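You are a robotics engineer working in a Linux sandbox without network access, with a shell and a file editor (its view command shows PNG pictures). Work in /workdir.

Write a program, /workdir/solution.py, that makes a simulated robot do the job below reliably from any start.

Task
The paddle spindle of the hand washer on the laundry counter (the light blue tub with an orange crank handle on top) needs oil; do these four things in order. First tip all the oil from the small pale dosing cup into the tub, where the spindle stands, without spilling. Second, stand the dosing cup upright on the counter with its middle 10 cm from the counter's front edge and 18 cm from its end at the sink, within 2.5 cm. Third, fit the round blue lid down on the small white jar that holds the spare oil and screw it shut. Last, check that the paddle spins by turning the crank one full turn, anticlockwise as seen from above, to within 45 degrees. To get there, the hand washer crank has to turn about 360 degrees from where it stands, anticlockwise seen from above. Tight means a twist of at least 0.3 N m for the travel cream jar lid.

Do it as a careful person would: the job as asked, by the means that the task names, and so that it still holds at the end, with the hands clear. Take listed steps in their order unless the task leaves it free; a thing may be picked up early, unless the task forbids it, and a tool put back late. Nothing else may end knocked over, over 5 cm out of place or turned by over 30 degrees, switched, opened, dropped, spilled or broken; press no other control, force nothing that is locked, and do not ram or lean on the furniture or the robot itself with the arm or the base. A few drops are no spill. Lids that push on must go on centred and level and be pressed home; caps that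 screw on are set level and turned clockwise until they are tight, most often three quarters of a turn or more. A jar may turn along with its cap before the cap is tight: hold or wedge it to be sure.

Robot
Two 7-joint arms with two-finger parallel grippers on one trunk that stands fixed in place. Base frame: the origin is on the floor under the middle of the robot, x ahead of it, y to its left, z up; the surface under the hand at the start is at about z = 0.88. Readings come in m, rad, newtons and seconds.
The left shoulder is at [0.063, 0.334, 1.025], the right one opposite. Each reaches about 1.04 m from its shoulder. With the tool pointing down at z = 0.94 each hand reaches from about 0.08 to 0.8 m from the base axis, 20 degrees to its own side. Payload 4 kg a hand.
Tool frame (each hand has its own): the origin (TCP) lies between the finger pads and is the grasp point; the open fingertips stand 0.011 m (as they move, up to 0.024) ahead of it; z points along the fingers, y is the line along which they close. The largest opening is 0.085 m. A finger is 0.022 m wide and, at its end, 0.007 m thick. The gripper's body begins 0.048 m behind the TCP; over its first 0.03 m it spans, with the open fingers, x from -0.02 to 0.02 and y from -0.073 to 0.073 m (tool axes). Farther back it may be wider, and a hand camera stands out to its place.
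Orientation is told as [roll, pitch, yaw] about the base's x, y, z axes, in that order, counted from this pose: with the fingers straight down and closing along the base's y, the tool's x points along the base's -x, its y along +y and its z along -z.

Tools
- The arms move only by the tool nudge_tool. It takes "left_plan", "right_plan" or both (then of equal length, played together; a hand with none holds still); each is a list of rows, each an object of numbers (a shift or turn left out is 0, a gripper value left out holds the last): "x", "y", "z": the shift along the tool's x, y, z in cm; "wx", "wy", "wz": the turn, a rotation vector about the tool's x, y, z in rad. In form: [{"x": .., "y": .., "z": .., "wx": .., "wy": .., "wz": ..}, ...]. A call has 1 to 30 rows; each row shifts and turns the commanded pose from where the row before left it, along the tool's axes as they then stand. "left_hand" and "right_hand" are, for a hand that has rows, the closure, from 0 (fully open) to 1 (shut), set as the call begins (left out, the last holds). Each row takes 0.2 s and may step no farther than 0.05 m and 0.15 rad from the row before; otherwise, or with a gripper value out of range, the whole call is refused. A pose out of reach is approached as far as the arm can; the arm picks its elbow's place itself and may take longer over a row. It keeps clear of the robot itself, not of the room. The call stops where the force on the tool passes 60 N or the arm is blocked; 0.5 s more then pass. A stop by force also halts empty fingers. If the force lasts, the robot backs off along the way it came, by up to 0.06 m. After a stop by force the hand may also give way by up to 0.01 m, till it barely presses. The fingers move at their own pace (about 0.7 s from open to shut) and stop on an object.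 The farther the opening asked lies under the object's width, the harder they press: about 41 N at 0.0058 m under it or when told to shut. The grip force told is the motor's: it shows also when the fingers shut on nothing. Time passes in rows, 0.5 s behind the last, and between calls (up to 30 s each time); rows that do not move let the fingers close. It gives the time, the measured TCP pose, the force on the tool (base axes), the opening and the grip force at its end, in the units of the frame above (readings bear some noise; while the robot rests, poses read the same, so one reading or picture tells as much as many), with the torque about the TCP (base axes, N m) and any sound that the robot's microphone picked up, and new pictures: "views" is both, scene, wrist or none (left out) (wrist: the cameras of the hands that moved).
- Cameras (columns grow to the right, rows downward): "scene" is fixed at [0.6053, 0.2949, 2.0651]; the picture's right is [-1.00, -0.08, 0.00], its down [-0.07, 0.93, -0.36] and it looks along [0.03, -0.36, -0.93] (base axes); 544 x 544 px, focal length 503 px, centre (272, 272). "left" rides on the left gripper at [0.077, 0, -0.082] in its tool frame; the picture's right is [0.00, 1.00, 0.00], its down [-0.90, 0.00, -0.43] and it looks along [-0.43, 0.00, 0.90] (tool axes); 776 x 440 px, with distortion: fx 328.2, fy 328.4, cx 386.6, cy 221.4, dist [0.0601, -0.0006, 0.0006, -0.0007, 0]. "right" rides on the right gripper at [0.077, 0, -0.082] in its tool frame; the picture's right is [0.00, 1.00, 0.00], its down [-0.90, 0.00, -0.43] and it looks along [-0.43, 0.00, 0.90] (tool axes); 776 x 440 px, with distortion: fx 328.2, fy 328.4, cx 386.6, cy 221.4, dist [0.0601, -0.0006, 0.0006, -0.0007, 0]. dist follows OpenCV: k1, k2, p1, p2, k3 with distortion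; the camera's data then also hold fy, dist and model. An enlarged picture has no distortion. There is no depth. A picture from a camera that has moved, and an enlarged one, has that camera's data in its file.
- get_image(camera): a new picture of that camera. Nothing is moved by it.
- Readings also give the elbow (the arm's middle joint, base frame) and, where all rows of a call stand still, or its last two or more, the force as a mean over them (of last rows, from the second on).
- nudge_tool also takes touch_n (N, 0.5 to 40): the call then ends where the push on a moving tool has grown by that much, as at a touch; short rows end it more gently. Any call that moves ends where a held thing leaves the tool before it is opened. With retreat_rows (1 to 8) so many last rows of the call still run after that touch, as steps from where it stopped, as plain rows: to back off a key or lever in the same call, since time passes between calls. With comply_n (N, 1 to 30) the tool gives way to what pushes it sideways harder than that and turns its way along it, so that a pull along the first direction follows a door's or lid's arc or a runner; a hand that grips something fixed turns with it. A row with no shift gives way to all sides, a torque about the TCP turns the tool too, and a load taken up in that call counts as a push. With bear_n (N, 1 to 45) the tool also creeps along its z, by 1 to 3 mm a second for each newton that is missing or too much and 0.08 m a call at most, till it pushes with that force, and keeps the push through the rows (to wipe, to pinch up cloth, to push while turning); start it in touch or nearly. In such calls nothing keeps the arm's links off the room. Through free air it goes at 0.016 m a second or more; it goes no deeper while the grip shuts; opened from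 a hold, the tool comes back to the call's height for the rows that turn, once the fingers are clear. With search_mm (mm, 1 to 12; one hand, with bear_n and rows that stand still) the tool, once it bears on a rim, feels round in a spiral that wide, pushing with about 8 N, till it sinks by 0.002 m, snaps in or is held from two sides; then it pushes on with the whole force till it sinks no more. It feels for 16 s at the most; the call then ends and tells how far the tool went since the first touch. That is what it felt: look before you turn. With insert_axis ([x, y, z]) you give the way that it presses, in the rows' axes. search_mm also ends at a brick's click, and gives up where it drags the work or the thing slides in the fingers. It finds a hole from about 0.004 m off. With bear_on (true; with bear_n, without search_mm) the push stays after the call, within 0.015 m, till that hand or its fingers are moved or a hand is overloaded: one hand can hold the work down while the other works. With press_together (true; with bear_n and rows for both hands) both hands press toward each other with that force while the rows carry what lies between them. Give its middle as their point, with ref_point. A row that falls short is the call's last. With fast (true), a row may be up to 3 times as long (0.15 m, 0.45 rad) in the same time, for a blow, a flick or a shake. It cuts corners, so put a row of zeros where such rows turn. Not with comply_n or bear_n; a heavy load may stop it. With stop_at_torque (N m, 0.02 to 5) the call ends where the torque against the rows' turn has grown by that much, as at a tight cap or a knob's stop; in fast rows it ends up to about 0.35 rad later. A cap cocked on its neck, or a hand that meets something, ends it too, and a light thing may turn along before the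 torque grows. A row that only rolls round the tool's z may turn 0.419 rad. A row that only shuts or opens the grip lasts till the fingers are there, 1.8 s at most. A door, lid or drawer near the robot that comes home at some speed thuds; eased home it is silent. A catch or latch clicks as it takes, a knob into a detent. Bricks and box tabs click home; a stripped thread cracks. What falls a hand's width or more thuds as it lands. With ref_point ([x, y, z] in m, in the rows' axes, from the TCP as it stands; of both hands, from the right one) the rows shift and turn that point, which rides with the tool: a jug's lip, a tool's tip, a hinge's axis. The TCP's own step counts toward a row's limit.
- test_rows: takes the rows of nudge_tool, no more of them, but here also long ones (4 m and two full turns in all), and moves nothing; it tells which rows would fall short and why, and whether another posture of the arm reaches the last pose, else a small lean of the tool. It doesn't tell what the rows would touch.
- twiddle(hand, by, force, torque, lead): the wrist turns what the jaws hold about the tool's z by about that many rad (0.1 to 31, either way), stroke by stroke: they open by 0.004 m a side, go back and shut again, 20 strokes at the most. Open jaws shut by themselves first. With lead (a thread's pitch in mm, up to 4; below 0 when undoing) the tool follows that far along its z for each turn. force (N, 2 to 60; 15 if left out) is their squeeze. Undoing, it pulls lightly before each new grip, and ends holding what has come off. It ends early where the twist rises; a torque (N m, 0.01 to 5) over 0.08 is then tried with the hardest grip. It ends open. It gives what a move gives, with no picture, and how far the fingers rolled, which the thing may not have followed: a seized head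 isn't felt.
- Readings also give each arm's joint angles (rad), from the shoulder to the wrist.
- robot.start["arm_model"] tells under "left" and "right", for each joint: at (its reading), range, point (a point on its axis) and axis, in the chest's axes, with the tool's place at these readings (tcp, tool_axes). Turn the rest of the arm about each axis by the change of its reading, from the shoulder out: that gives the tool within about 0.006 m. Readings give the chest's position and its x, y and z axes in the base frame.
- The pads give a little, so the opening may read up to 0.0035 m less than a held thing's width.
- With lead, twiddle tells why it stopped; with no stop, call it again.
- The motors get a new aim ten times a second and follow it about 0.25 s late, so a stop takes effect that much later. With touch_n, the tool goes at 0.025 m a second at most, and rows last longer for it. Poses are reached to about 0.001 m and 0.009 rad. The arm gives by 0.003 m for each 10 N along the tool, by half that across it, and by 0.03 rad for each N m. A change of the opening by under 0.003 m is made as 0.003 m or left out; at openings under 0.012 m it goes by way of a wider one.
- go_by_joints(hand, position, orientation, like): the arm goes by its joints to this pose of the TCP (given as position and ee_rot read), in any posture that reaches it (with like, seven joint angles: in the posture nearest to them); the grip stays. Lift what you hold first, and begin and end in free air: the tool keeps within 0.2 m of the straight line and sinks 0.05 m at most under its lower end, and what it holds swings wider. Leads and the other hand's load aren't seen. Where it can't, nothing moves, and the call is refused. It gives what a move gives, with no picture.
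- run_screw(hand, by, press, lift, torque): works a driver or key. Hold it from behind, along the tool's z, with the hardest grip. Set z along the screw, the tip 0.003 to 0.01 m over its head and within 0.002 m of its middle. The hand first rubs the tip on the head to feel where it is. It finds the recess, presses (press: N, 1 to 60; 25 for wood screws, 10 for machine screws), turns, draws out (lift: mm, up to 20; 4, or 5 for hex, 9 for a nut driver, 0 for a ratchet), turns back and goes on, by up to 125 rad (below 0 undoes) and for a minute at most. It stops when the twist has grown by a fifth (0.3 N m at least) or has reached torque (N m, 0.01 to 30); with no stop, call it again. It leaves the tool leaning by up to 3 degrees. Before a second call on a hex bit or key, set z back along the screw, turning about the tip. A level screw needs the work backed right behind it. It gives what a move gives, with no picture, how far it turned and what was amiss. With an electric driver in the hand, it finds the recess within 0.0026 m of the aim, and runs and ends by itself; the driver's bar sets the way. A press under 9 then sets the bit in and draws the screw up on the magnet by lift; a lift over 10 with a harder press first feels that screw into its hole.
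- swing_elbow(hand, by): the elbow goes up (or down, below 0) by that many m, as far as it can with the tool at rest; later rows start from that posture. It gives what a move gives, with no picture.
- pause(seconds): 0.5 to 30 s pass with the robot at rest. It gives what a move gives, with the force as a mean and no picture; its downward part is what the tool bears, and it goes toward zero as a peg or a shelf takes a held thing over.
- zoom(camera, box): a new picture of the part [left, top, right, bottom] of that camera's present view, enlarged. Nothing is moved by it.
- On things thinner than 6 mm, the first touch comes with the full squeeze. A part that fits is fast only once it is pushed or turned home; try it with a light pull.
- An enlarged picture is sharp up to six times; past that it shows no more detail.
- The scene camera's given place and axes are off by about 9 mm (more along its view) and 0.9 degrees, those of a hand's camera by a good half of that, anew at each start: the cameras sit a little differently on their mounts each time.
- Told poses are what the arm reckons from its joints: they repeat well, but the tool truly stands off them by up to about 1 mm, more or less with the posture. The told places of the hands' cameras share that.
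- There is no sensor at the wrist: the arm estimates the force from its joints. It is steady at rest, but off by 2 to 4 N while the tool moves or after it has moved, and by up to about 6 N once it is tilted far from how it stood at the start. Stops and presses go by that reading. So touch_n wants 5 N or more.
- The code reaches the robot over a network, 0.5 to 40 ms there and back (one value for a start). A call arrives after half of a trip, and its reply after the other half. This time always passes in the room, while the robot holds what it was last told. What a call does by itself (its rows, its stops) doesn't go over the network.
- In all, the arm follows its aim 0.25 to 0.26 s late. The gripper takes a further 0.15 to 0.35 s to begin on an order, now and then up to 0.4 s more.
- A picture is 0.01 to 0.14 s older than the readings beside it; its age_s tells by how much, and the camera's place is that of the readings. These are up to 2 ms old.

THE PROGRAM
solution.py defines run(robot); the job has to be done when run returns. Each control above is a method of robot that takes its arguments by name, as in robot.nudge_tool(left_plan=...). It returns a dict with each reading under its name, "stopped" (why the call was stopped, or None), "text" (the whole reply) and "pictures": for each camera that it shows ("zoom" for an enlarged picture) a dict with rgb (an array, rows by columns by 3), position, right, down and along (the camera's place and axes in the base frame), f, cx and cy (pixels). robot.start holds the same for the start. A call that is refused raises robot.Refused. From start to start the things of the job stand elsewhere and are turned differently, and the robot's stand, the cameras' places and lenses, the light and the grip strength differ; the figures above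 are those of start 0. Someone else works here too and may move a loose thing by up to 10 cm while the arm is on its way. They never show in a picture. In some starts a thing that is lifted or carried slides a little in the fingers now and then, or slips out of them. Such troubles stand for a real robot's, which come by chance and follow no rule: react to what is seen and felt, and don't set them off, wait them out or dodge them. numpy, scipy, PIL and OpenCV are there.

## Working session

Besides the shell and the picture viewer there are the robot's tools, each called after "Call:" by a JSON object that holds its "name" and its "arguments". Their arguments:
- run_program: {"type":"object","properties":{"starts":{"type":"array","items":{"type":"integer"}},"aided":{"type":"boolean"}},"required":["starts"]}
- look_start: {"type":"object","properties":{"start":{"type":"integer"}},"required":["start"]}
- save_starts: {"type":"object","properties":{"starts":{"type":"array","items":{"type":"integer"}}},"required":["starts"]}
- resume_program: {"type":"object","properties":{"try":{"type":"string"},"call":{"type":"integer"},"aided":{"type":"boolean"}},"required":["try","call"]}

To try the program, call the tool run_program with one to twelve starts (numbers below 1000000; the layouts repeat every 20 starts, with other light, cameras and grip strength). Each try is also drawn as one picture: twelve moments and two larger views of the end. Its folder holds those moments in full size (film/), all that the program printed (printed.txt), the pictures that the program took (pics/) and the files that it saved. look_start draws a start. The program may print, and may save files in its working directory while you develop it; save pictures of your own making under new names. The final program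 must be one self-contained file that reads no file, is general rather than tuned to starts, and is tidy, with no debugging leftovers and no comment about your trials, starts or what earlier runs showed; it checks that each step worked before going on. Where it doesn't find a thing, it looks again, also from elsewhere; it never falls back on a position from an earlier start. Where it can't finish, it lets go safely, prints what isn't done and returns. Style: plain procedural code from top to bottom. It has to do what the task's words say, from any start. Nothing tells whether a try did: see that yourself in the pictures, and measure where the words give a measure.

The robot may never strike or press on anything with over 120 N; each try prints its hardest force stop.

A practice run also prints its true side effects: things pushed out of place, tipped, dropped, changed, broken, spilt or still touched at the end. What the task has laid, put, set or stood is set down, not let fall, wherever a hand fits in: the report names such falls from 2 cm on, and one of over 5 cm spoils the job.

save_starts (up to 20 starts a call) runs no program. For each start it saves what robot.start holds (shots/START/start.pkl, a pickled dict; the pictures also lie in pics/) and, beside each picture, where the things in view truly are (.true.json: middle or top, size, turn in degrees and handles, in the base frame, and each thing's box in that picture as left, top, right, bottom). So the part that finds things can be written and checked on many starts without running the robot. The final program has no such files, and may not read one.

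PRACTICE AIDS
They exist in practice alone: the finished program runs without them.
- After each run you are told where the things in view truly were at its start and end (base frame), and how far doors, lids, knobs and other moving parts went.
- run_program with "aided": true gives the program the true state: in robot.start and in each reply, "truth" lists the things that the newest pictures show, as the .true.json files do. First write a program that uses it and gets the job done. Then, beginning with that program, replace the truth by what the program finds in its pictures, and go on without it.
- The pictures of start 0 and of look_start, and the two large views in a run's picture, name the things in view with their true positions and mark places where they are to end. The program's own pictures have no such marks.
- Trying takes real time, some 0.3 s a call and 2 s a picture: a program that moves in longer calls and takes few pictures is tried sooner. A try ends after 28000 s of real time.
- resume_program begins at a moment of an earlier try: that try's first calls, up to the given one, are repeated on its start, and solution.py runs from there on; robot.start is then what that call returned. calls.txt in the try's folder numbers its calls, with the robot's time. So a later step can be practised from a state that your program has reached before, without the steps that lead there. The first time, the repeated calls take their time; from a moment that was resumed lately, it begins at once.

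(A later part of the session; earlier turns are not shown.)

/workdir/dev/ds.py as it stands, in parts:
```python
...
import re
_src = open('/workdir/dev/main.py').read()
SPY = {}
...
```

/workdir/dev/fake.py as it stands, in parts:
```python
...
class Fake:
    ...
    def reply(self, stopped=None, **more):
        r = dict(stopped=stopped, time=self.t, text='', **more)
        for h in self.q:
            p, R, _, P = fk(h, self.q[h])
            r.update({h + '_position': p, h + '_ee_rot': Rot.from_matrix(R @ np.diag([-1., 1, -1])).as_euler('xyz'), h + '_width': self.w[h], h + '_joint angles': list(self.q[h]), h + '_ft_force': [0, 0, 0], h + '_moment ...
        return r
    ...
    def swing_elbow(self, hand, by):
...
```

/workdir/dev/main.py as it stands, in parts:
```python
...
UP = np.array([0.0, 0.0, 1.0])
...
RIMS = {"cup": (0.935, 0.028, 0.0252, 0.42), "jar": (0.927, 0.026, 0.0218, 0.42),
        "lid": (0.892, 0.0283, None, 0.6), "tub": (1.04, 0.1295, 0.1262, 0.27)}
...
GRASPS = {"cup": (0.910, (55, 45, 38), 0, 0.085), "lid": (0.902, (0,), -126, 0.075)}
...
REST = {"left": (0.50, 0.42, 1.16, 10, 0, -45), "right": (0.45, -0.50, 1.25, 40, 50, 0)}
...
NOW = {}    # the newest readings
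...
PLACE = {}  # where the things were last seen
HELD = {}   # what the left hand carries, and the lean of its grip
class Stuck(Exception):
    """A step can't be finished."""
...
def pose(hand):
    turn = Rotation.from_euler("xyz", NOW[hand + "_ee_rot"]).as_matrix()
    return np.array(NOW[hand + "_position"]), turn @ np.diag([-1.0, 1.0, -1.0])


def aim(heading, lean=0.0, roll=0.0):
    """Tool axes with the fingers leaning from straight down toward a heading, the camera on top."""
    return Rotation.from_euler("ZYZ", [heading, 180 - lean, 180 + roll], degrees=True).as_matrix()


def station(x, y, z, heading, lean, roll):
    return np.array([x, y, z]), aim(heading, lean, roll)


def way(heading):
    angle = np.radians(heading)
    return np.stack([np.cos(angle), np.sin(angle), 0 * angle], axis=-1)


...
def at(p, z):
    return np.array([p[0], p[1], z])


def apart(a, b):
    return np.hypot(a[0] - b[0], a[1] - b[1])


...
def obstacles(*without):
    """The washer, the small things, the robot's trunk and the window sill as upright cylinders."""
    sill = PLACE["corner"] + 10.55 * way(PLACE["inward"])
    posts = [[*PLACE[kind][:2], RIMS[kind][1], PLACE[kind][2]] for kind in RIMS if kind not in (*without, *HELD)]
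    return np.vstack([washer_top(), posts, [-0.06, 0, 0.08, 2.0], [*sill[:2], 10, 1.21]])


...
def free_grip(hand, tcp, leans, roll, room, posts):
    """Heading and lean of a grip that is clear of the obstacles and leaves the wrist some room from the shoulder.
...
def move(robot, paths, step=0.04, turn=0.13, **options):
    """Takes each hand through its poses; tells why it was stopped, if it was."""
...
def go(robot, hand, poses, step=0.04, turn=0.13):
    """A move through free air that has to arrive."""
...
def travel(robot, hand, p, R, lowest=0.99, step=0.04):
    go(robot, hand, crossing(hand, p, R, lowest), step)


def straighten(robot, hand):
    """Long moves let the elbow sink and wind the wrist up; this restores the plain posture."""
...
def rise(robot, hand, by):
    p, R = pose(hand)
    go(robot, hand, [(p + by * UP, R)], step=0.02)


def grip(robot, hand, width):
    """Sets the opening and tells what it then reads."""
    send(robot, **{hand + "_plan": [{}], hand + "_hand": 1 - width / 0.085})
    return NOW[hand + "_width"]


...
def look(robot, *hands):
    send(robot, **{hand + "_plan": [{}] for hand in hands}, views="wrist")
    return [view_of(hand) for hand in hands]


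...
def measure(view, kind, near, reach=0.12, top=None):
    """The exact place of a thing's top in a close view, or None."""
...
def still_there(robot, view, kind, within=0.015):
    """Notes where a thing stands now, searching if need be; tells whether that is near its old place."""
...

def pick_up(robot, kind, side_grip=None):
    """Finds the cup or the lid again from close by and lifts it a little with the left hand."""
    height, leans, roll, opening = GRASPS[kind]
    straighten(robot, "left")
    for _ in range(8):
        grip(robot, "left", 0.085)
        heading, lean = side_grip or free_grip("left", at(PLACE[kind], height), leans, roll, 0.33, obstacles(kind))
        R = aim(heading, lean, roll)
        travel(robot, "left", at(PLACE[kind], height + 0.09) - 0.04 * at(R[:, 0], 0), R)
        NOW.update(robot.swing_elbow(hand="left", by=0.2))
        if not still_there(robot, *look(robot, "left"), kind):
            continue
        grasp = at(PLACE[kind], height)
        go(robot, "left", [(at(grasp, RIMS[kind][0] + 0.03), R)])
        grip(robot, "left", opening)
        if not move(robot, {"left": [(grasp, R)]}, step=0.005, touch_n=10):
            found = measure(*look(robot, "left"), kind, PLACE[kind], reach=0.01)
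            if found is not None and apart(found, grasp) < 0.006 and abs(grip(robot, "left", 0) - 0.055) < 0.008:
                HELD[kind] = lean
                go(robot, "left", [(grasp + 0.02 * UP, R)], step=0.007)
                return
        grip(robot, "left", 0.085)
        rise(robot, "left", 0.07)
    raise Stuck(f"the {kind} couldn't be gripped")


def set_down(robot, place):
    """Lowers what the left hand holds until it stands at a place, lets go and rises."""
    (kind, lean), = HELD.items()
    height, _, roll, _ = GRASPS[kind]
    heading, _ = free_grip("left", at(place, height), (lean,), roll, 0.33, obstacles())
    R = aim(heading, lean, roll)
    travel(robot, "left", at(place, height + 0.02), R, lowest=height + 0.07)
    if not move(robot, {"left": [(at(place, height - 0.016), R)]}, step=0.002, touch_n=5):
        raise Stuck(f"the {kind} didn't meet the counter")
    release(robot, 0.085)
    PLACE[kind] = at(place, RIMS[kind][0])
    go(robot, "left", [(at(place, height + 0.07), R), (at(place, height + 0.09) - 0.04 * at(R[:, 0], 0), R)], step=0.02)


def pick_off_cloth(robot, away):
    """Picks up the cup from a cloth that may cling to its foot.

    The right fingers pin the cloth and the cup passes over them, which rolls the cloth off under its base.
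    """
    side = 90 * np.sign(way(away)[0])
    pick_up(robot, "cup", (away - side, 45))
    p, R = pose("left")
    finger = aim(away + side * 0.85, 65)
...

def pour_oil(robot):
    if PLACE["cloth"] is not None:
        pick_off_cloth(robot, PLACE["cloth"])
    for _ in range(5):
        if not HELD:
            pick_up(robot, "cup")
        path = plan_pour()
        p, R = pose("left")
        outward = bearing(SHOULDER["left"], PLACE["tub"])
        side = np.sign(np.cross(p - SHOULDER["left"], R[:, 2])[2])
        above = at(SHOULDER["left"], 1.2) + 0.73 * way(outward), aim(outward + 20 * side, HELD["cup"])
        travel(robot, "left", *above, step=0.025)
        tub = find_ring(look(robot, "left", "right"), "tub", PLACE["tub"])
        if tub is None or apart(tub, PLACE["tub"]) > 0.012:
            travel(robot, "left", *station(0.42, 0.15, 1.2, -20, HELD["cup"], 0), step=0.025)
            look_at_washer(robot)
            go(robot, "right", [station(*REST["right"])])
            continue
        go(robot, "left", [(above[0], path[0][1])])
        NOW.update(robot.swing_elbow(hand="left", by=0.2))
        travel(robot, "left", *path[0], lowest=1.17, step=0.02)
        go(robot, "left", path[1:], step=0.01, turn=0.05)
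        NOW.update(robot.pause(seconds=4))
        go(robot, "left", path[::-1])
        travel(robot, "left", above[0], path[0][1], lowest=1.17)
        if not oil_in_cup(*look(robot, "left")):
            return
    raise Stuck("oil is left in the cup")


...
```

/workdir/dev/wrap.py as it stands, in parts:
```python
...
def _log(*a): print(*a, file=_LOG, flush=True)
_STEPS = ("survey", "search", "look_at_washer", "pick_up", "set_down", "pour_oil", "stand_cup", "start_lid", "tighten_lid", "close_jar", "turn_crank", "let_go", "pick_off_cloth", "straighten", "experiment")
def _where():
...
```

Call:
{"name": "resume_program", "arguments": {"try": "036_start28", "call": 21, "aided": true}}

```text
start 28: the program ran to its end; ended at 72 s after 27 calls; force stops 0; side effects: dose cup is still touched; picture: runs/038_start28/film.png
truly, at the start (base frame, m): dosing cup middle [0.498, 0.119, 0.911], turned 109.0 degrees; hand washer middle [0.655, -0.18, 0.98], turned -29.0 degrees; laundry counter top [0.428, 0.43, 0.88], turned -90.0 degrees; travel cream jar middle [0.423, 0.375, 0.903], turned -86.0 degrees; hand washer crank middle [0.642, -0.203, 1.028], turned to 0.0 degrees (shut 0.0, open 360.0); blue sock middle [0.429, 0.136, 0.883], its own corners [[0.477, 0.21, 0.883], [0.419, 0.235, 0.883], [0.354, 0.065, 0.883], [0.414, 0.022, 0.883]], 100% lying open; scouring sponge middle [0.4, -0.27, 0.896]; travel cream jar lid middle [0.58, 0.11, 0.886], turned 90.0 degrees
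truly, at the end (base frame, m): dosing cup middle [0.358, 0.156, 0.949], turned 115.0 degrees; hand washer middle [0.655, -0.18, 0.98], turned -29.0 degrees; travel cream jar middle [0.423, 0.375, 0.903], turned -86.0 degrees; hand washer crank middle [0.642, -0.203, 1.028], turned to 0.0 degrees (shut 0.0, open 360.0); blue sock middle [0.44, 0.131, 0.883], its own corners [[0.467, 0.215, 0.884], [0.404, 0.222, 0.883], [0.383, 0.048, 0.883], [0.449, 0.017, 0.883]], 100% lying open; travel cream jar lid middle [0.58, 0.11, 0.886], turned 90.0 degrees; laundry soap bar middle [0.66, 0.22, 0.893], turned 90.0 degrees; red sock middle [0.536, 0.354, 0.883], its own corners [[0.557, 0.442, 0.883], [0.494, 0.444, 0.883], [0.486, 0.264, 0.883], [0.555, 0.239, 0.883]], 100% lying open; scrubbing brush middle [0.78, 0.217, 0.922], turned 95.0 degrees; scouring sponge middle [0.4, -0.27, 0.896]; top middle laundry counter drawer middle [0.447, 0.43, 0.671], slid to 0.0 (shut 0.0, open 0.38); mould remover spray middle [0.83, 0.05, 1.015], turned -180.0 degrees
truly, parts that move: hand washer crank turns from 0 (shut) to 360 (open) degrees: 0 at the start, 0 to 0 on the way, 0 at the end; tap spout turns from 0 (shut) to 60 (open) degrees: 0 at the start, 0 to 0 on the way, 0 at the end; top middle laundry counter drawer slides from 0 (shut) to 380 (open) mm: 0 at the start, 0 to 0 on the way, 0 at the end
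on 0 [-6.1, -3.8, 16.3] F [6.8, -2.9, -5.3] w 0.0558 cup [0.419, 0.141, 0.951] 3 sock [0.438, 0.135, 0.891] 0.935
on 1 [-8.6, -2.2, 15.2] F [9.7, -1.3, -6.4] w 0.0542 cup [0.414, 0.142, 0.949] 3 sock [0.437, 0.136, 0.891] 0.934
on 2 [-11.7, -2.0, 16.1] F [12.1, -0.4, -7.9] w 0.0542 cup [0.408, 0.145, 0.949] 3 sock [0.435, 0.136, 0.892] 0.936
on 3 [-12.9, -2.2, 18.4] F [13.8, 0.9, -8.2] w 0.0534 cup [0.403, 0.146, 0.947] 5 sock [0.433, 0.136, 0.892] 0.926
on 4 [-14.7, -3.0, 17.7] F [12.8, -1.9, -7.8] w 0.0534 cup [0.395, 0.148, 0.947] 5 sock [0.432, 0.135, 0.892] 0.926
on 5 [-13.1, -2.7, 17.1] F [11.0, -2.1, -5.5] w 0.0534 cup [0.387, 0.15, 0.948] 6 sock [0.432, 0.136, 0.892] 0.926
on 6 [-17.5, -0.8, 15.5] F [15.4, -1.8, -6.7] w 0.0534 cup [0.382, 0.153, 0.947] 6 sock [0.431, 0.136, 0.892] 0.926
on 7 [-6.1, -4.3, 15.6] F [0.5, 1.1, 1.2] w 0.0534 cup [0.365, 0.154, 0.949] 5 sock [0.44, 0.131, 0.883] 0.884
on 8 [-6.2, -4.2, 15.7] F [-0.6, 0.7, 2.2] w 0.0534 cup [0.358, 0.156, 0.949] 5 sock [0.44, 0.131, 0.883] 0.884
```

```bash
cd /workdir/dev; for r in 034_start9 035_start8 035_start15 038_start28; do grep -E " r t" ../runs/$r/log.txt | grep touch_n | cut -c1-120; done; sed -n 1,200p fake.py; cat sim.py | head -80
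```

```text
9 experiment:879 r t21.8 [0.4349, 0.0735, 0.903] q [0.9,0.7,0.4,2.4,-2.5,1.3,2.9] F [-1.4, -0.9, 3.6] M [0.23, -0.45, 0.
9 experiment:879 r t22.2 [0.4315, 0.126, 0.9022] q [1.1,0.8,0.5,2.3,-2.6,1.2,2.7] F [-0.4, 0.5, 1.5] M [-0.31, 0.14, -0.
9 experiment:879 r t20.7 [0.4395, 0.1301, 0.903] q [0.4,0.8,-0.0,1.9,-1.6,1.0,2.6] F [-0.1, -1.7, 3.4] M [0.46, -0.1, -0
6 experiment:930 r t55.2 [0.4346, 0.1215, 0.9029] q [3.1,-1.2,2.0,2.3,-0.2,-1.0,1.2] F [-3.2, -3.2, 4.8] M [-0.05, 0.09,
"""Kinematic stand-in for the robot: checks reach and posture of main.py on all layouts."""
import sys, pickle, json, inspect, io, contextlib, numpy as np
import main as M
from main import Rotation as Rot
from sim import fk, follow, MODEL
from scipy.optimize import least_squares
def truth(s):
    seen = {}
    for c in ['scene', 'left', 'right']:
        for t in json.load(open(f'/workdir/shots/{s}/pics/000_{c}.true.json'))['things']: seen.setdefault(t['name'], t)
    top = seen['laundry counter']['top']
    seen.setdefault('travel cream jar lid', dict(centre=[top[0] + .152, top[1] - .32, .886]))
    return seen
STEPS = ("survey", "search", "look_at_washer", "pick_up", "set_down", "pour_oil", "stand_cup", "start_lid", "tighten_lid", "close_jar", "turn_crank", "let_go", "straighten")
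def where():
    f = sys._getframe()
    while f:
        if f.f_code.co_name in STEPS: return f.f_code.co_name, f.f_lineno, f.f_locals
        f = f.f_back
class Refused(Exception): pass
class Fake:
    Refused = Refused
    def __init__(self, s, seed=0, shift=0.0):
        d = pickle.load(open(f'/workdir/shots/{s}/start.pkl', 'rb')); T = truth(s); rng = np.random.default_rng(seed * 100 + s)
        self.q = {h: np.array(d[h + '_joint angles']) for h in ('left', 'right')}; self.w = dict(left=.085, right=.085); self.log = []; self.t = 0; self.strokes = 0; self.resets = 0
        k = T['hand washer crank']; top = np.array(T['laundry counter']['top'])
        self.P = {kind: M.at(T[n].get('pivot', T[n]['centre']), M.RIMS[kind][0]) for kind, n in dict(cup='dosing cup', jar='travel cream jar', lid='travel cream jar lid', tub='hand washer crank').items()}
        self.crank = M.bearing(k['pivot'], k['handles'][0]) % 360; self.bridge = (T['hand washer']['yaw'] + 90) % 360; self.corner = M.at(top - [.148, .75, 0], 0)
        if shift:
            self.crank = rng.uniform(0, 360)
            for kind in ('cup', 'jar', 'lid'):
                for _ in range(99):
                    p = self.P[kind] + shift * rng.uniform(0.3, 1) * M.way(rng.uniform(0, 360))
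                    if p[0] > self.corner[0] + .04 and all(M.apart(p, o) > M.RIMS[n][1] + .06 for n, o in self.P.items() if n != kind): self.P[kind] = p; break
        self.start = self.reply(); self.W = np.exp(rng.normal(0, .07, 7)) if seed else np.ones(7)
    def reply(self, stopped=None, **more):
        r = dict(stopped=stopped, time=self.t, text='', **more)
        for h in self.q:
            p, R, _, P = fk(h, self.q[h])
            r.update({h + '_position': p, h + '_ee_rot': Rot.from_matrix(R @ np.diag([-1., 1, -1])).as_euler('xyz'), h + '_width': self.w[h], h + '_joint angles': list(self.q[h]), h + '_ft_force': [0, 0, 0], h + '_moment': [0, 0, 0], h + '_elbow': P[3]})
        return r
    def poses(self, h, rows):
        p, R = fk(h, self.q[h])[:2]; out = []
        for r in rows:
            p = p + R @ np.array([r.get(k, 0) for k in 'xyz']) / 100; R = R @ Rot.from_rotvec([r.get(k, 0) for k in ('wx', 'wy', 'wz')]).as_matrix(); out.append((p, R))
        return out
    def test_rows(self, **kw):
        for h in self.q:
            if h + '_plan' in kw:
                assert len(kw[h + '_plan']) <= 30
                if follow(h, self.q[h], self.poses(h, kw[h + '_plan']), self.W)[1] > .004: return {h + ' hand would fall short': 1, 'text': 'short'}
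        return {'text': 'every row is in reach'}
    def nudge_tool(self, **kw):
        fn, line, loc = where(); stopped = None
        for h in self.q:
            if h + '_plan' not in kw: continue
            rows = kw[h + '_plan']
            if 'touch_n' in kw and fn in ('set_down', 'start_lid'): rows = rows[:len(rows) * 2 // 3]; stopped = 'touch'
            if 'stop_at_torque' in kw and fn == 'tighten_lid':
                self.strokes += 1
                if self.strokes > 2: stopped = 'torque'
            q0 = self.q[h]; self.q[h], err, qs = follow(h, q0, self.poses(h, rows), self.W)
            lo, hi = MODEL[h]['range'].T; margin = np.minimum(qs - lo, hi - qs).min(0)
            self.log.append((fn, line, h, err, self.q[h], margin, fk(h, self.q[h])[0], np.abs(np.diff(np.vstack([q0, qs]), axis=0)).max(), min(fk(h, a)[3][3][2] for a in qs[::-3])))
            if h + '_hand' in kw:
                self.w[h] = .085 * (1 - kw[h + '_hand'])
                if kw[h + '_hand'] == 1: self.w[h] = {'turn_crank': .0235, 'tighten_lid': .058 if h == 'left' else .054}.get(fn, .055)
            if fn == 'turn_crank' and self.w[h] < .03: self.crank += np.degrees(sum((fk(h, a)[1] @ [r.get(k, 0) for k in ('wx', 'wy', 'wz')])[2] for r, a in zip(rows, [q0] * 99)))
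        self.t += .5 + .2 * len(rows)
        return self.reply(stopped)
    def pause(self, seconds): self.t += seconds; return self.reply()
    def swing_elbow(self, hand, by):
        q = self.q[hand]; p, R = fk(hand, q)[:2]; lo, hi = MODEL[hand]['range'].T
        for _ in range(200):
            n = np.linalg.svd(fk(hand, q)[2])[2][-1] * .03
            c = max((q + n, q - n), key=lambda a: fk(hand, a)[3][3][2])
            if fk(hand, c)[3][3][2] <= fk(hand, q)[3][3][2] + 1e-5 or (c < lo).any() or (c > hi).any(): break
            q = follow(hand, c, [(p, R)])[0]
        self.q[hand] = q; self.t += 2
        self.log.append((where()[0], where()[1], hand, 0, q, np.minimum(q - lo, hi - q), p, 0, 1.4))
        return self.reply()
    def go_by_joints(self, hand, position, orientation, like):
        R = Rot.from_euler('xyz', orientation).as_matrix() @ np.diag([-1., 1, -1]); lo, hi = MODEL[hand]['range'].T
        def f(q):
            a, B = fk(hand, q)[:2]; return np.r_[a - position, .3 * Rot.from_matrix(B @ R.T).as_rotvec(), .002 * (q - like)]
        r = least_squares(f, np.clip(like, lo + .03, hi - .03), bounds=(lo, hi))
        if np.linalg.norm(r.fun[:6]) > .002: raise Refused('go_by_joints')
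        self.q[hand] = r.x; self.t += 6; self.resets += 1
        self.log.append((where()[0], where()[1], hand, 0, r.x, np.minimum(r.x - lo, hi - r.x), np.array(position), 0, 1.4))
        return self.reply()
def patch(F):
    def view(hand): return dict(hand=hand, tcp=M.pose(hand)[0], position=M.pose(hand)[0], axes=np.eye(3))
    M.view_of = view
    M.calibrate = lambda views: True
    def find_ring(views, kind, near=None, reach=0, top=None):
        if top: return M.at(F.P['jar'], top)
        if where()[0] == 'stand_cup': return M.PLACE['cup']
        return F.P[kind].copy()
    M.find_ring = find_ring
    M.fit_ring = lambda view, kind, c: (c, M.RIMS[kind][1], 1)
    def washer(views): M.PLACE.update(tub=F.P['tub'], crank=F.crank % 360, bridge=F.bridge); return True
    M.find_washer = washer
    def counter(views): M.PLACE.update(corner=F.corner, inward=0.); return True
    M.find_counter = counter
    M.oil_in_cup = lambda view: False
    M.held_lid = lambda view: np.array([0, 0, -.01])
_pp = M.plan_pour
POUR = []
def pp():
    r = _pp(); POUR.append(round(float(np.mean([p[2] for p, _ in r[4:9]])), 2)); return r
M.plan_pour = pp
def one(job):
    s, seed, shift = job
    F = Fake(s, seed, shift); patch(F); out = io.StringIO()
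    with contextlib.redirect_stdout(out): M.run(F)
    return job, out.getvalue(), F.log, F.t, (F.resets, POUR[-1:]), F.P
if __name__ == '__main__':
    from multiprocessing import Pool
    np.set_printoptions(precision=2, suppress=True, linewidth=200)
    a = sys.argv[1:]
    if a[0] == 'one':
        job, out, log, t, n, P = one((int(a[1]), int(a[2]), float(a[3]))); print(P)
        for l in log: print(l[0], l[1], l[2][0], f'e{l[3] * 1000:.0f}', l[6], l[4], 'lim', np.flatnonzero(l[5] < .05) + 1, f'{l[7]:.2f} el {l[8]:.2f}')
        print(out)
    else:
        jobs = [(s, seed, float(a[0])) for seed in range(int(a[1])) for s in range(20)]; bad = 0; import collections; lim = collections.defaultdict(set)
        for job, out, log, t, n, P in Pool(2).imap(one, jobs):
            short = sorted({f'{l[0]}:{l[1]}{l[2][0]} q{np.flatnonzero(l[5] < .02) + 1}' for l in log if l[3] > .004})
            jump = sorted({f'{l[0]}:{l[1]}{l[2][0]}' for l in log if l[7] > .5})
            bad += 'Stopped' in out; low = sorted({f'{l[0]}:{l[1]}{l[2][0]}' for l in log if l[8] < 1.2}); jump = jump + (['LOW'] + low if low else [])
            for l in log:
                if l[0] in ('survey', 'let_go'): continue
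                for j in np.flatnonzero(l[5] < .1): lim[f'{l[0]}:{l[1]}{l[2][0]} q{j + 1}'].add(job)
            if short or 'Stopped' in out or len(a) > 2: print(job[:2], f't{t:.0f} resets {n}', 'OK' if 'Stopped' not in out else out.split('Stopped: ')[1].split('. Not')[0], short, 'jump' if jump else '', jump or '')
        print({k: len(v) for k, v in sorted(lim.items())})
        print('failed', bad, 'of', len(jobs))
import pickle, numpy as np, re
from main import aim, subdivide, Rotation as Rot, station
S = pickle.load(open('/workdir/shots/0/start.pkl', 'rb'))
MODEL = {h: {k: np.array(v) for k, v in S['arm_model'][h].items() if k in ('axis', 'point', 'at', 'range', 'tcp', 'tool_axes')} for h in ('left', 'right')}
def rot(a, d):
    K = np.array([[0, -a[2], a[1]], [a[2], 0, -a[0]], [-a[1], a[0], 0]]); return np.eye(3) + np.sin(d) * K + (1 - np.cos(d)) * K @ K
def fk(hand, q):
    m = MODEL[hand]; R = np.eye(3); t = np.array([0, 0, 1.0248]); P = []; A = []
    for a, p, d in zip(m['axis'], m['point'], np.array(q) - m['at']):
        P.append(R @ p + t); A.append(R @ a); Q = rot(a, d); t = t + R @ (p - Q @ p); R = R @ Q
    p = R @ m['tcp'] + t; P = np.array(P); A = np.array(A)
    return p, R @ m['tool_axes'].T, np.vstack([np.cross(A, p - P).T, A.T]), P
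def follow(hand, q, poses, W=np.ones(7), lam=0.02, bias=0.0, qn=None, step=0.02, turn=0.06, its=8):
    q = np.array(q, float); lo, hi = MODEL[hand]['range'].T; worst = 0; qs = []
    for p1, R1 in subdivide([fk(hand, q)[:2], *poses], step, turn)[1:]:
        for it in range(its):
            p, R, J, _ = fk(hand, q)
            e = np.r_[p1 - p, Rot.from_matrix(R1 @ R.T).as_rotvec()]
            if it and np.abs(e).max() < 3e-4: break
            w = W.copy()
            for _ in range(3):
                Jw = J * w; Ji = w[:, None] * Jw.T @ np.linalg.inv(Jw @ Jw.T + lam ** 2 * np.eye(6))
                dq = Ji @ e
                stuck = ((q <= lo + 1e-6) & (dq < 0)) | ((q >= hi - 1e-6) & (dq > 0))
                if not stuck.any(): break
                w[stuck] = 0
            if bias and it == 0: dq += (np.eye(7) - Ji @ J) @ (bias * (qn - q))
            q = np.clip(q + dq / max(1, np.abs(dq).max() / 0.3), lo, hi)
        worst = max(worst, np.linalg.norm(e[:3]) + 0.1 * np.linalg.norm(e[3:])); qs.append(q)
    return q, worst, np.array(qs)
if __name__ == '__main__':
    np.set_printoptions(precision=2, suppress=True, linewidth=200)
    for run, s in (('008_start1', 1), ('008_start15', 15)):
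        d = pickle.load(open(f'/workdir/shots/{s}/start.pkl', 'rb'))
        for hand in ('left', 'right'):
            q = np.array(d[hand + '_joint angles'])
            L = [l for l in open(f'/workdir/runs/{run}/log.txt') if l.startswith('both ' + hand)]
            P = {'left': [(0.40, 0.20, 1.22, 0, 0, 90), (0.52, 0.18, 1.15, -20, 0, 0), (0.40, 0.24, 1.12, -10, 25, 0), (0.46, 0.10, 1.22, -30, 50, 0)], 'right': [(0.36, -0.2, 1.25, 0, 0, -90), (0.45, -0.18, 1.25, 20, 0, 0), (0.40, -0.12, 1.25, 35, 25, 0), (0.46, -0.27, 1.28, 10, 40, 0)]}[hand]
            print(hand, q)
            for l, st in zip(L, P):
                qt = np.array(re.search(r'q \[([^]]*)\]', l).group(1).split(), float)
                print('  true', qt, 'sim', follow(hand, q, [station(*st)])[0]); q = qt
```

```bash
cd /workdir/dev; python - <<'EOF'
s = open('main.py').read()
a = s.index('def pick_up('); b = s.index('def set_down(')
s = s[:a] + '''def take(robot, kind, heading=None):
    """Finds the cup or the lid again from close by and grips it with the left hand; tells where it stands."""
    height, leans, roll, opening = GRASPS[kind]
    straighten(robot, "left")
    for _ in range(8):
        grip(robot, "left", 0.085)
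        heading, lean = free_grip("left", at(PLACE[kind], height), leans, roll, 0.33, obstacles(kind))
''' + s[b:]
EOF
python - <<'EOF'
s = open('/workdir/dev/main.py').read()
a = s.index('def pick_up('); b = s.index('def set_down(')
s = s[:a] + '''def take(robot, kind, special=None):
    """Finds the cup or the lid again from close by and grips it with the left hand.

    A special grip is given as the TCP's height, the heading and the lean.
    """
    height, leans, roll, opening = GRASPS[kind]
    straighten(robot, "left")
    for _ in range(8):
        grip(robot, "left", 0.085)
        usual = height, *free_grip("left", at(PLACE[kind], height), leans, roll, 0.33, obstacles(kind))
        height, heading, lean = special or usual
        R = aim(heading, lean, roll)
        travel(robot, "left", at(PLACE[kind], height + 0.09) - 0.04 * at(R[:, 0], 0), R)
        NOW.update(robot.swing_elbow(hand="left", by=0.2))
        if not still_there(robot, *look(robot, "left"), kind):
            continue
        grasp = at(PLACE[kind], height)
        go(robot, "left", [(at(grasp, RIMS[kind][0] + 0.03), R)])
        grip(robot, "left", opening)
        if not move(robot, {"left": [(grasp, R)]}, step=0.005, touch_n=10):
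            found = measure(*look(robot, "left"), kind, PLACE[kind], reach=0.01)
            if found is not None and apart(found, grasp) < 0.006 and abs(grip(robot, "left", 0) - 0.055) < 0.008:
                HELD[kind] = lean
                return
        grip(robot, "left", 0.085)
        rise(robot, "left", 0.07)
    raise Stuck(f"the {kind} couldn't be gripped")


''' + s[b:]
a = s.index('def pick_off_cloth('); b = s.index('def pour_oil(')
s = s[:a] + '''def take_off_cloth(robot, away):
    """Takes the cup from a cloth that may cling to its foot.

    The right fingers pin the cloth and the cup passes over them, which rolls the cloth off under its base.
    """
    side = np.sign(way(away)[0])
    finger = aim(away + 85 * side, 65)
    grip(robot, "right", 0)
    straighten(robot, "right")
    take(robot, "cup", special=(0.917, away - 90 * side, 45))
    cup, R = pose("left")
    pin = at(cup, 0.895) - 0.065 * way(away) - 0.015 * finger[:, 2]
    waiting = pin + 0.1 * UP - 0.06 * way(away + 90 * side)
    travel(robot, "right", waiting, finger)
    go(robot, "right", [(pin + 0.015 * UP, finger)], step=0.02)
    move(robot, {"right": [(pin - 0.015 * UP, finger)]}, step=0.002, touch_n=8)
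    move(robot, {"right": [(pose("right")[0] - 0.02 * UP, finger)]}, step=0.004)
    over = [(cup + up * UP - back * way(away), R) for up, back in ((0, 0), (0.022, 0.008), (0.04, 0.03), (0.054, 0.16))]
    for _ in range(4):
        clinging = move(robot, {"left": over[1:]}, step=0.005, touch_n=27) or np.dot(NOW["left_ft_force"], way(away)) > 8
        if not clinging:
            break
        move(robot, {"left": over[-2::-1]}, step=0.01)
    go(robot, "right", [(pin + 0.035 * UP, finger), (waiting, finger)], step=0.01)
    if clinging:
        raise Stuck("a cloth clings to the cup")
    travel(robot, "right", *station(*REST["right"]), lowest=1.1)
    grip(robot, "right", 0.085)


''' + s[b:]
s = s.replace('pick_off_cloth(robot, PLACE', 'take_off_cloth(robot, PLACE').replace('pick_up(robot', 'take(robot')
open('/workdir/dev/main.py','w').write(s)
for f in ('wrap.py','fake.py'):
    w = open('/workdir/dev/'+f).read().replace('"pick_off_cloth", ', '').replace('"pick_up"', '"take", "take_off_cloth"')
    if f=='fake.py':
        w = w.replace("    M.oil_in_cup = lambda", "    M.find_cloth = lambda views: {8: -16., 9: -17.5, 15: -8., 19: -17.}[F.s] + F.dh if F.s in (8, 9, 15, 19) and not F.shift else None\n    M.oil_in_cup = lambda")
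        w = w.replace("        self.start = self.reply();", "        self.s, self.shift, self.dh = s, shift, rng.uniform(-8, 8) * bool(seed)\n        self.start = self.reply();")
        w = w.replace("for s in range(20)]", "for s in eval(os.environ.get('S', 'range(20)'))]").replace("import sys,", "import os, sys,")
    open('/workdir/dev/'+f,'w').write(w)
EOF
S="(8,9,15,19)" python fake.py 0 4 v; python fake.py one 9 0 0 | grep take
```

```text
(8, 0) t293 resets (5, [1.14]) OK []  
(9, 0) t293 resets (5, [1.16]) OK []  
(15, 0) t297 resets (5, [1.13]) OK []  
(19, 0) t296 resets (5, [1.15]) OK []  
(8, 1) t293 resets (5, [1.14]) OK []  
(9, 1) t293 resets (5, [1.16]) OK []  
(15, 1) t297 resets (5, [1.13]) OK []  
(19, 1) t296 resets (5, [1.15]) OK []  
(8, 2) t293 resets (5, [1.14]) OK []  
(9, 2) t293 resets (5, [1.16]) OK []  
(15, 2) t297 resets (5, [1.13]) OK []  
(19, 2) t296 resets (5, [1.15]) OK []  
(8, 3) t293 resets (5, [1.14]) OK []  
(9, 3) t293 resets (5, [1.16]) OK []  
(15, 3) t297 resets (5, [1.13]) OK []  
(19, 3) t297 resets (5, [1.15]) OK []  
{'take_off_cloth:648r q4': 4, 'take_off_cloth:648r q7': 1, 'take_off_cloth:649r q4': 3, 'take_off_cloth:649r q7': 16, 'take_off_cloth:650r q4': 1, 'take_off_cloth:650r q7': 16, 'take_off_cloth:651r q4': 1, 'take_off_cloth:651r q7': 16, 'take_off_cloth:658r q4': 5, 'take_off_cloth:658r q7': 16, 'take_off_cloth:661r q4': 3, 'tighten_lid:767l q4': 4, 'tighten_lid:770l q4': 4, 'tighten_lid:779l q4': 4}
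failed 0 of 16
take_off_cloth 642 r e0 [ 0.45 -0.5   1.25] [ 1.38 -0.94  1.    1.4   0.42  1.4   0.57] lim [] 0.00 el 1.28
take 600 l e0 [0.58 0.1  1.24] [ 0.4   0.34 -0.01  0.91 -0.01  1.45  0.03] lim [] 0.00 el 1.42
take 604 l e0 [0.51 0.09 1.01] [-0.24  0.66 -0.5   1.44 -0.5   1.26  1.89] lim [] 0.06 el 1.36
take 605 l e0 [0.51 0.09 1.01] [ 0.06  0.6   0.03  1.45 -0.78  1.41  2.1 ] lim [] 0.00 el 1.40
take 606 l e0 [0.51 0.09 1.01] [ 0.06  0.6   0.03  1.45 -0.78  1.41  2.1 ] lim [] 0.00 el 1.37
take 609 l e0 [0.5  0.07 0.97] [ 0.11  0.64  0.01  1.53 -0.81  1.29  2.15] lim [] 0.03 el 1.36
take 610 l e0 [0.5  0.07 0.97] [ 0.11  0.64  0.01  1.53 -0.81  1.29  2.15] lim [] 0.00 el 1.36
take 611 l e0 [0.5  0.07 0.92] [ 0.1   0.71 -0.    1.58 -0.84  1.2   2.23] lim [] 0.01 el 1.34
take 612 l e0 [0.5  0.07 0.92] [ 0.1   0.71 -0.    1.58 -0.84  1.2   2.23] lim [] 0.00 el 1.34
take 613 l e0 [0.5  0.07 0.92] [ 0.1   0.71 -0.    1.58 -0.84  1.2   2.23] lim [] 0.00 el 1.34
take_off_cloth 648 r e0 [0.42 0.02 1.  ] [ 0.11  0.36 -0.28  2.39 -2.14  0.8   2.83] lim [] 0.19 el 1.42
take_off_cloth 649 r e0 [0.43 0.07 0.92] [ 0.46  0.66 -0.05  2.33 -2.42  1.    3.05] lim [7] 0.09 el 1.36
take_off_cloth 650 r e0 [0.43 0.07 0.89] [ 0.56  0.75  0.09  2.34 -2.43  1.13  3.05] lim [7] 0.01 el 1.33
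take_off_cloth 651 r e0 [0.43 0.08 0.87] [ 0.61  0.82  0.16  2.34 -2.44  1.22  3.05] lim [7] 0.01 el 1.31
take_off_cloth 654 l e0 [0.39 0.1  0.97] [ 0.04  0.42  0.    1.94 -0.83  1.19  2.32] lim [] 0.02 el 1.35
take_off_cloth 654 l e0 [0.35 0.12 0.97] [ 0.02  0.34  0.01  2.05 -0.82  1.18  2.37] lim [] 0.01 el 1.41
take_off_cloth 658 r e0 [0.42 0.02 1.  ] [ 0.48  0.34  0.18  2.4  -2.07  0.95  2.72] lim [7] 0.04 el 1.32
take_off_cloth 661 r e0 [ 0.45 -0.5   1.25] [-0.35  0.19  0.83  1.4  -1.    1.82  1.73] lim [] 0.09 el 1.43
take_off_cloth 662 r e0 [ 0.45 -0.5   1.25] [-0.35  0.19  0.83  1.4  -1.    1.82  1.73] lim [] 0.00 el 1.44
take 600 l e0 [0.58 0.1  1.24] [ 0.4   0.34 -0.01  0.91 -0.01  1.45  0.03] lim [] 0.00 el 1.42
take 604 l e0 [0.59 0.02 0.99] [ 0.67  0.79  0.37  0.87 -0.26  1.52 -2.11] lim [] 0.04 el 1.32
take 605 l e0 [0.59 0.02 0.99] [ 0.55  0.78  0.05  0.86 -0.04  1.5  -2.22] lim [] 0.00 el 1.40
take 606 l e0 [0.59 0.02 0.99] [ 0.55  0.78  0.05  0.86 -0.04  1.5  -2.22] lim [] 0.00 el 1.32
take 609 l e0 [0.58 0.06 0.92] [ 0.5   0.75  0.05  1.14 -0.03  1.25 -2.17] lim [] 0.06 el 1.33
take 610 l e0 [0.58 0.06 0.92] [ 0.5   0.75  0.05  1.14 -0.03  1.25 -2.17] lim [] 0.00 el 1.33
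take 611 l e0 [0.58 0.06 0.9 ] [ 0.5   0.77  0.05  1.17 -0.04  1.2  -2.16] lim [] 0.01 el 1.33
take 612 l e0 [0.58 0.06 0.9 ] [ 0.5   0.77  0.05  1.17 -0.04  1.2  -2.16] lim [] 0.00 el 1.33
take 613 l e0 [0.58 0.06 0.9 ] [ 0.5   0.77  0.05  1.17 -0.04  1.2  -2.16] lim [] 0.00 el 1.33
```

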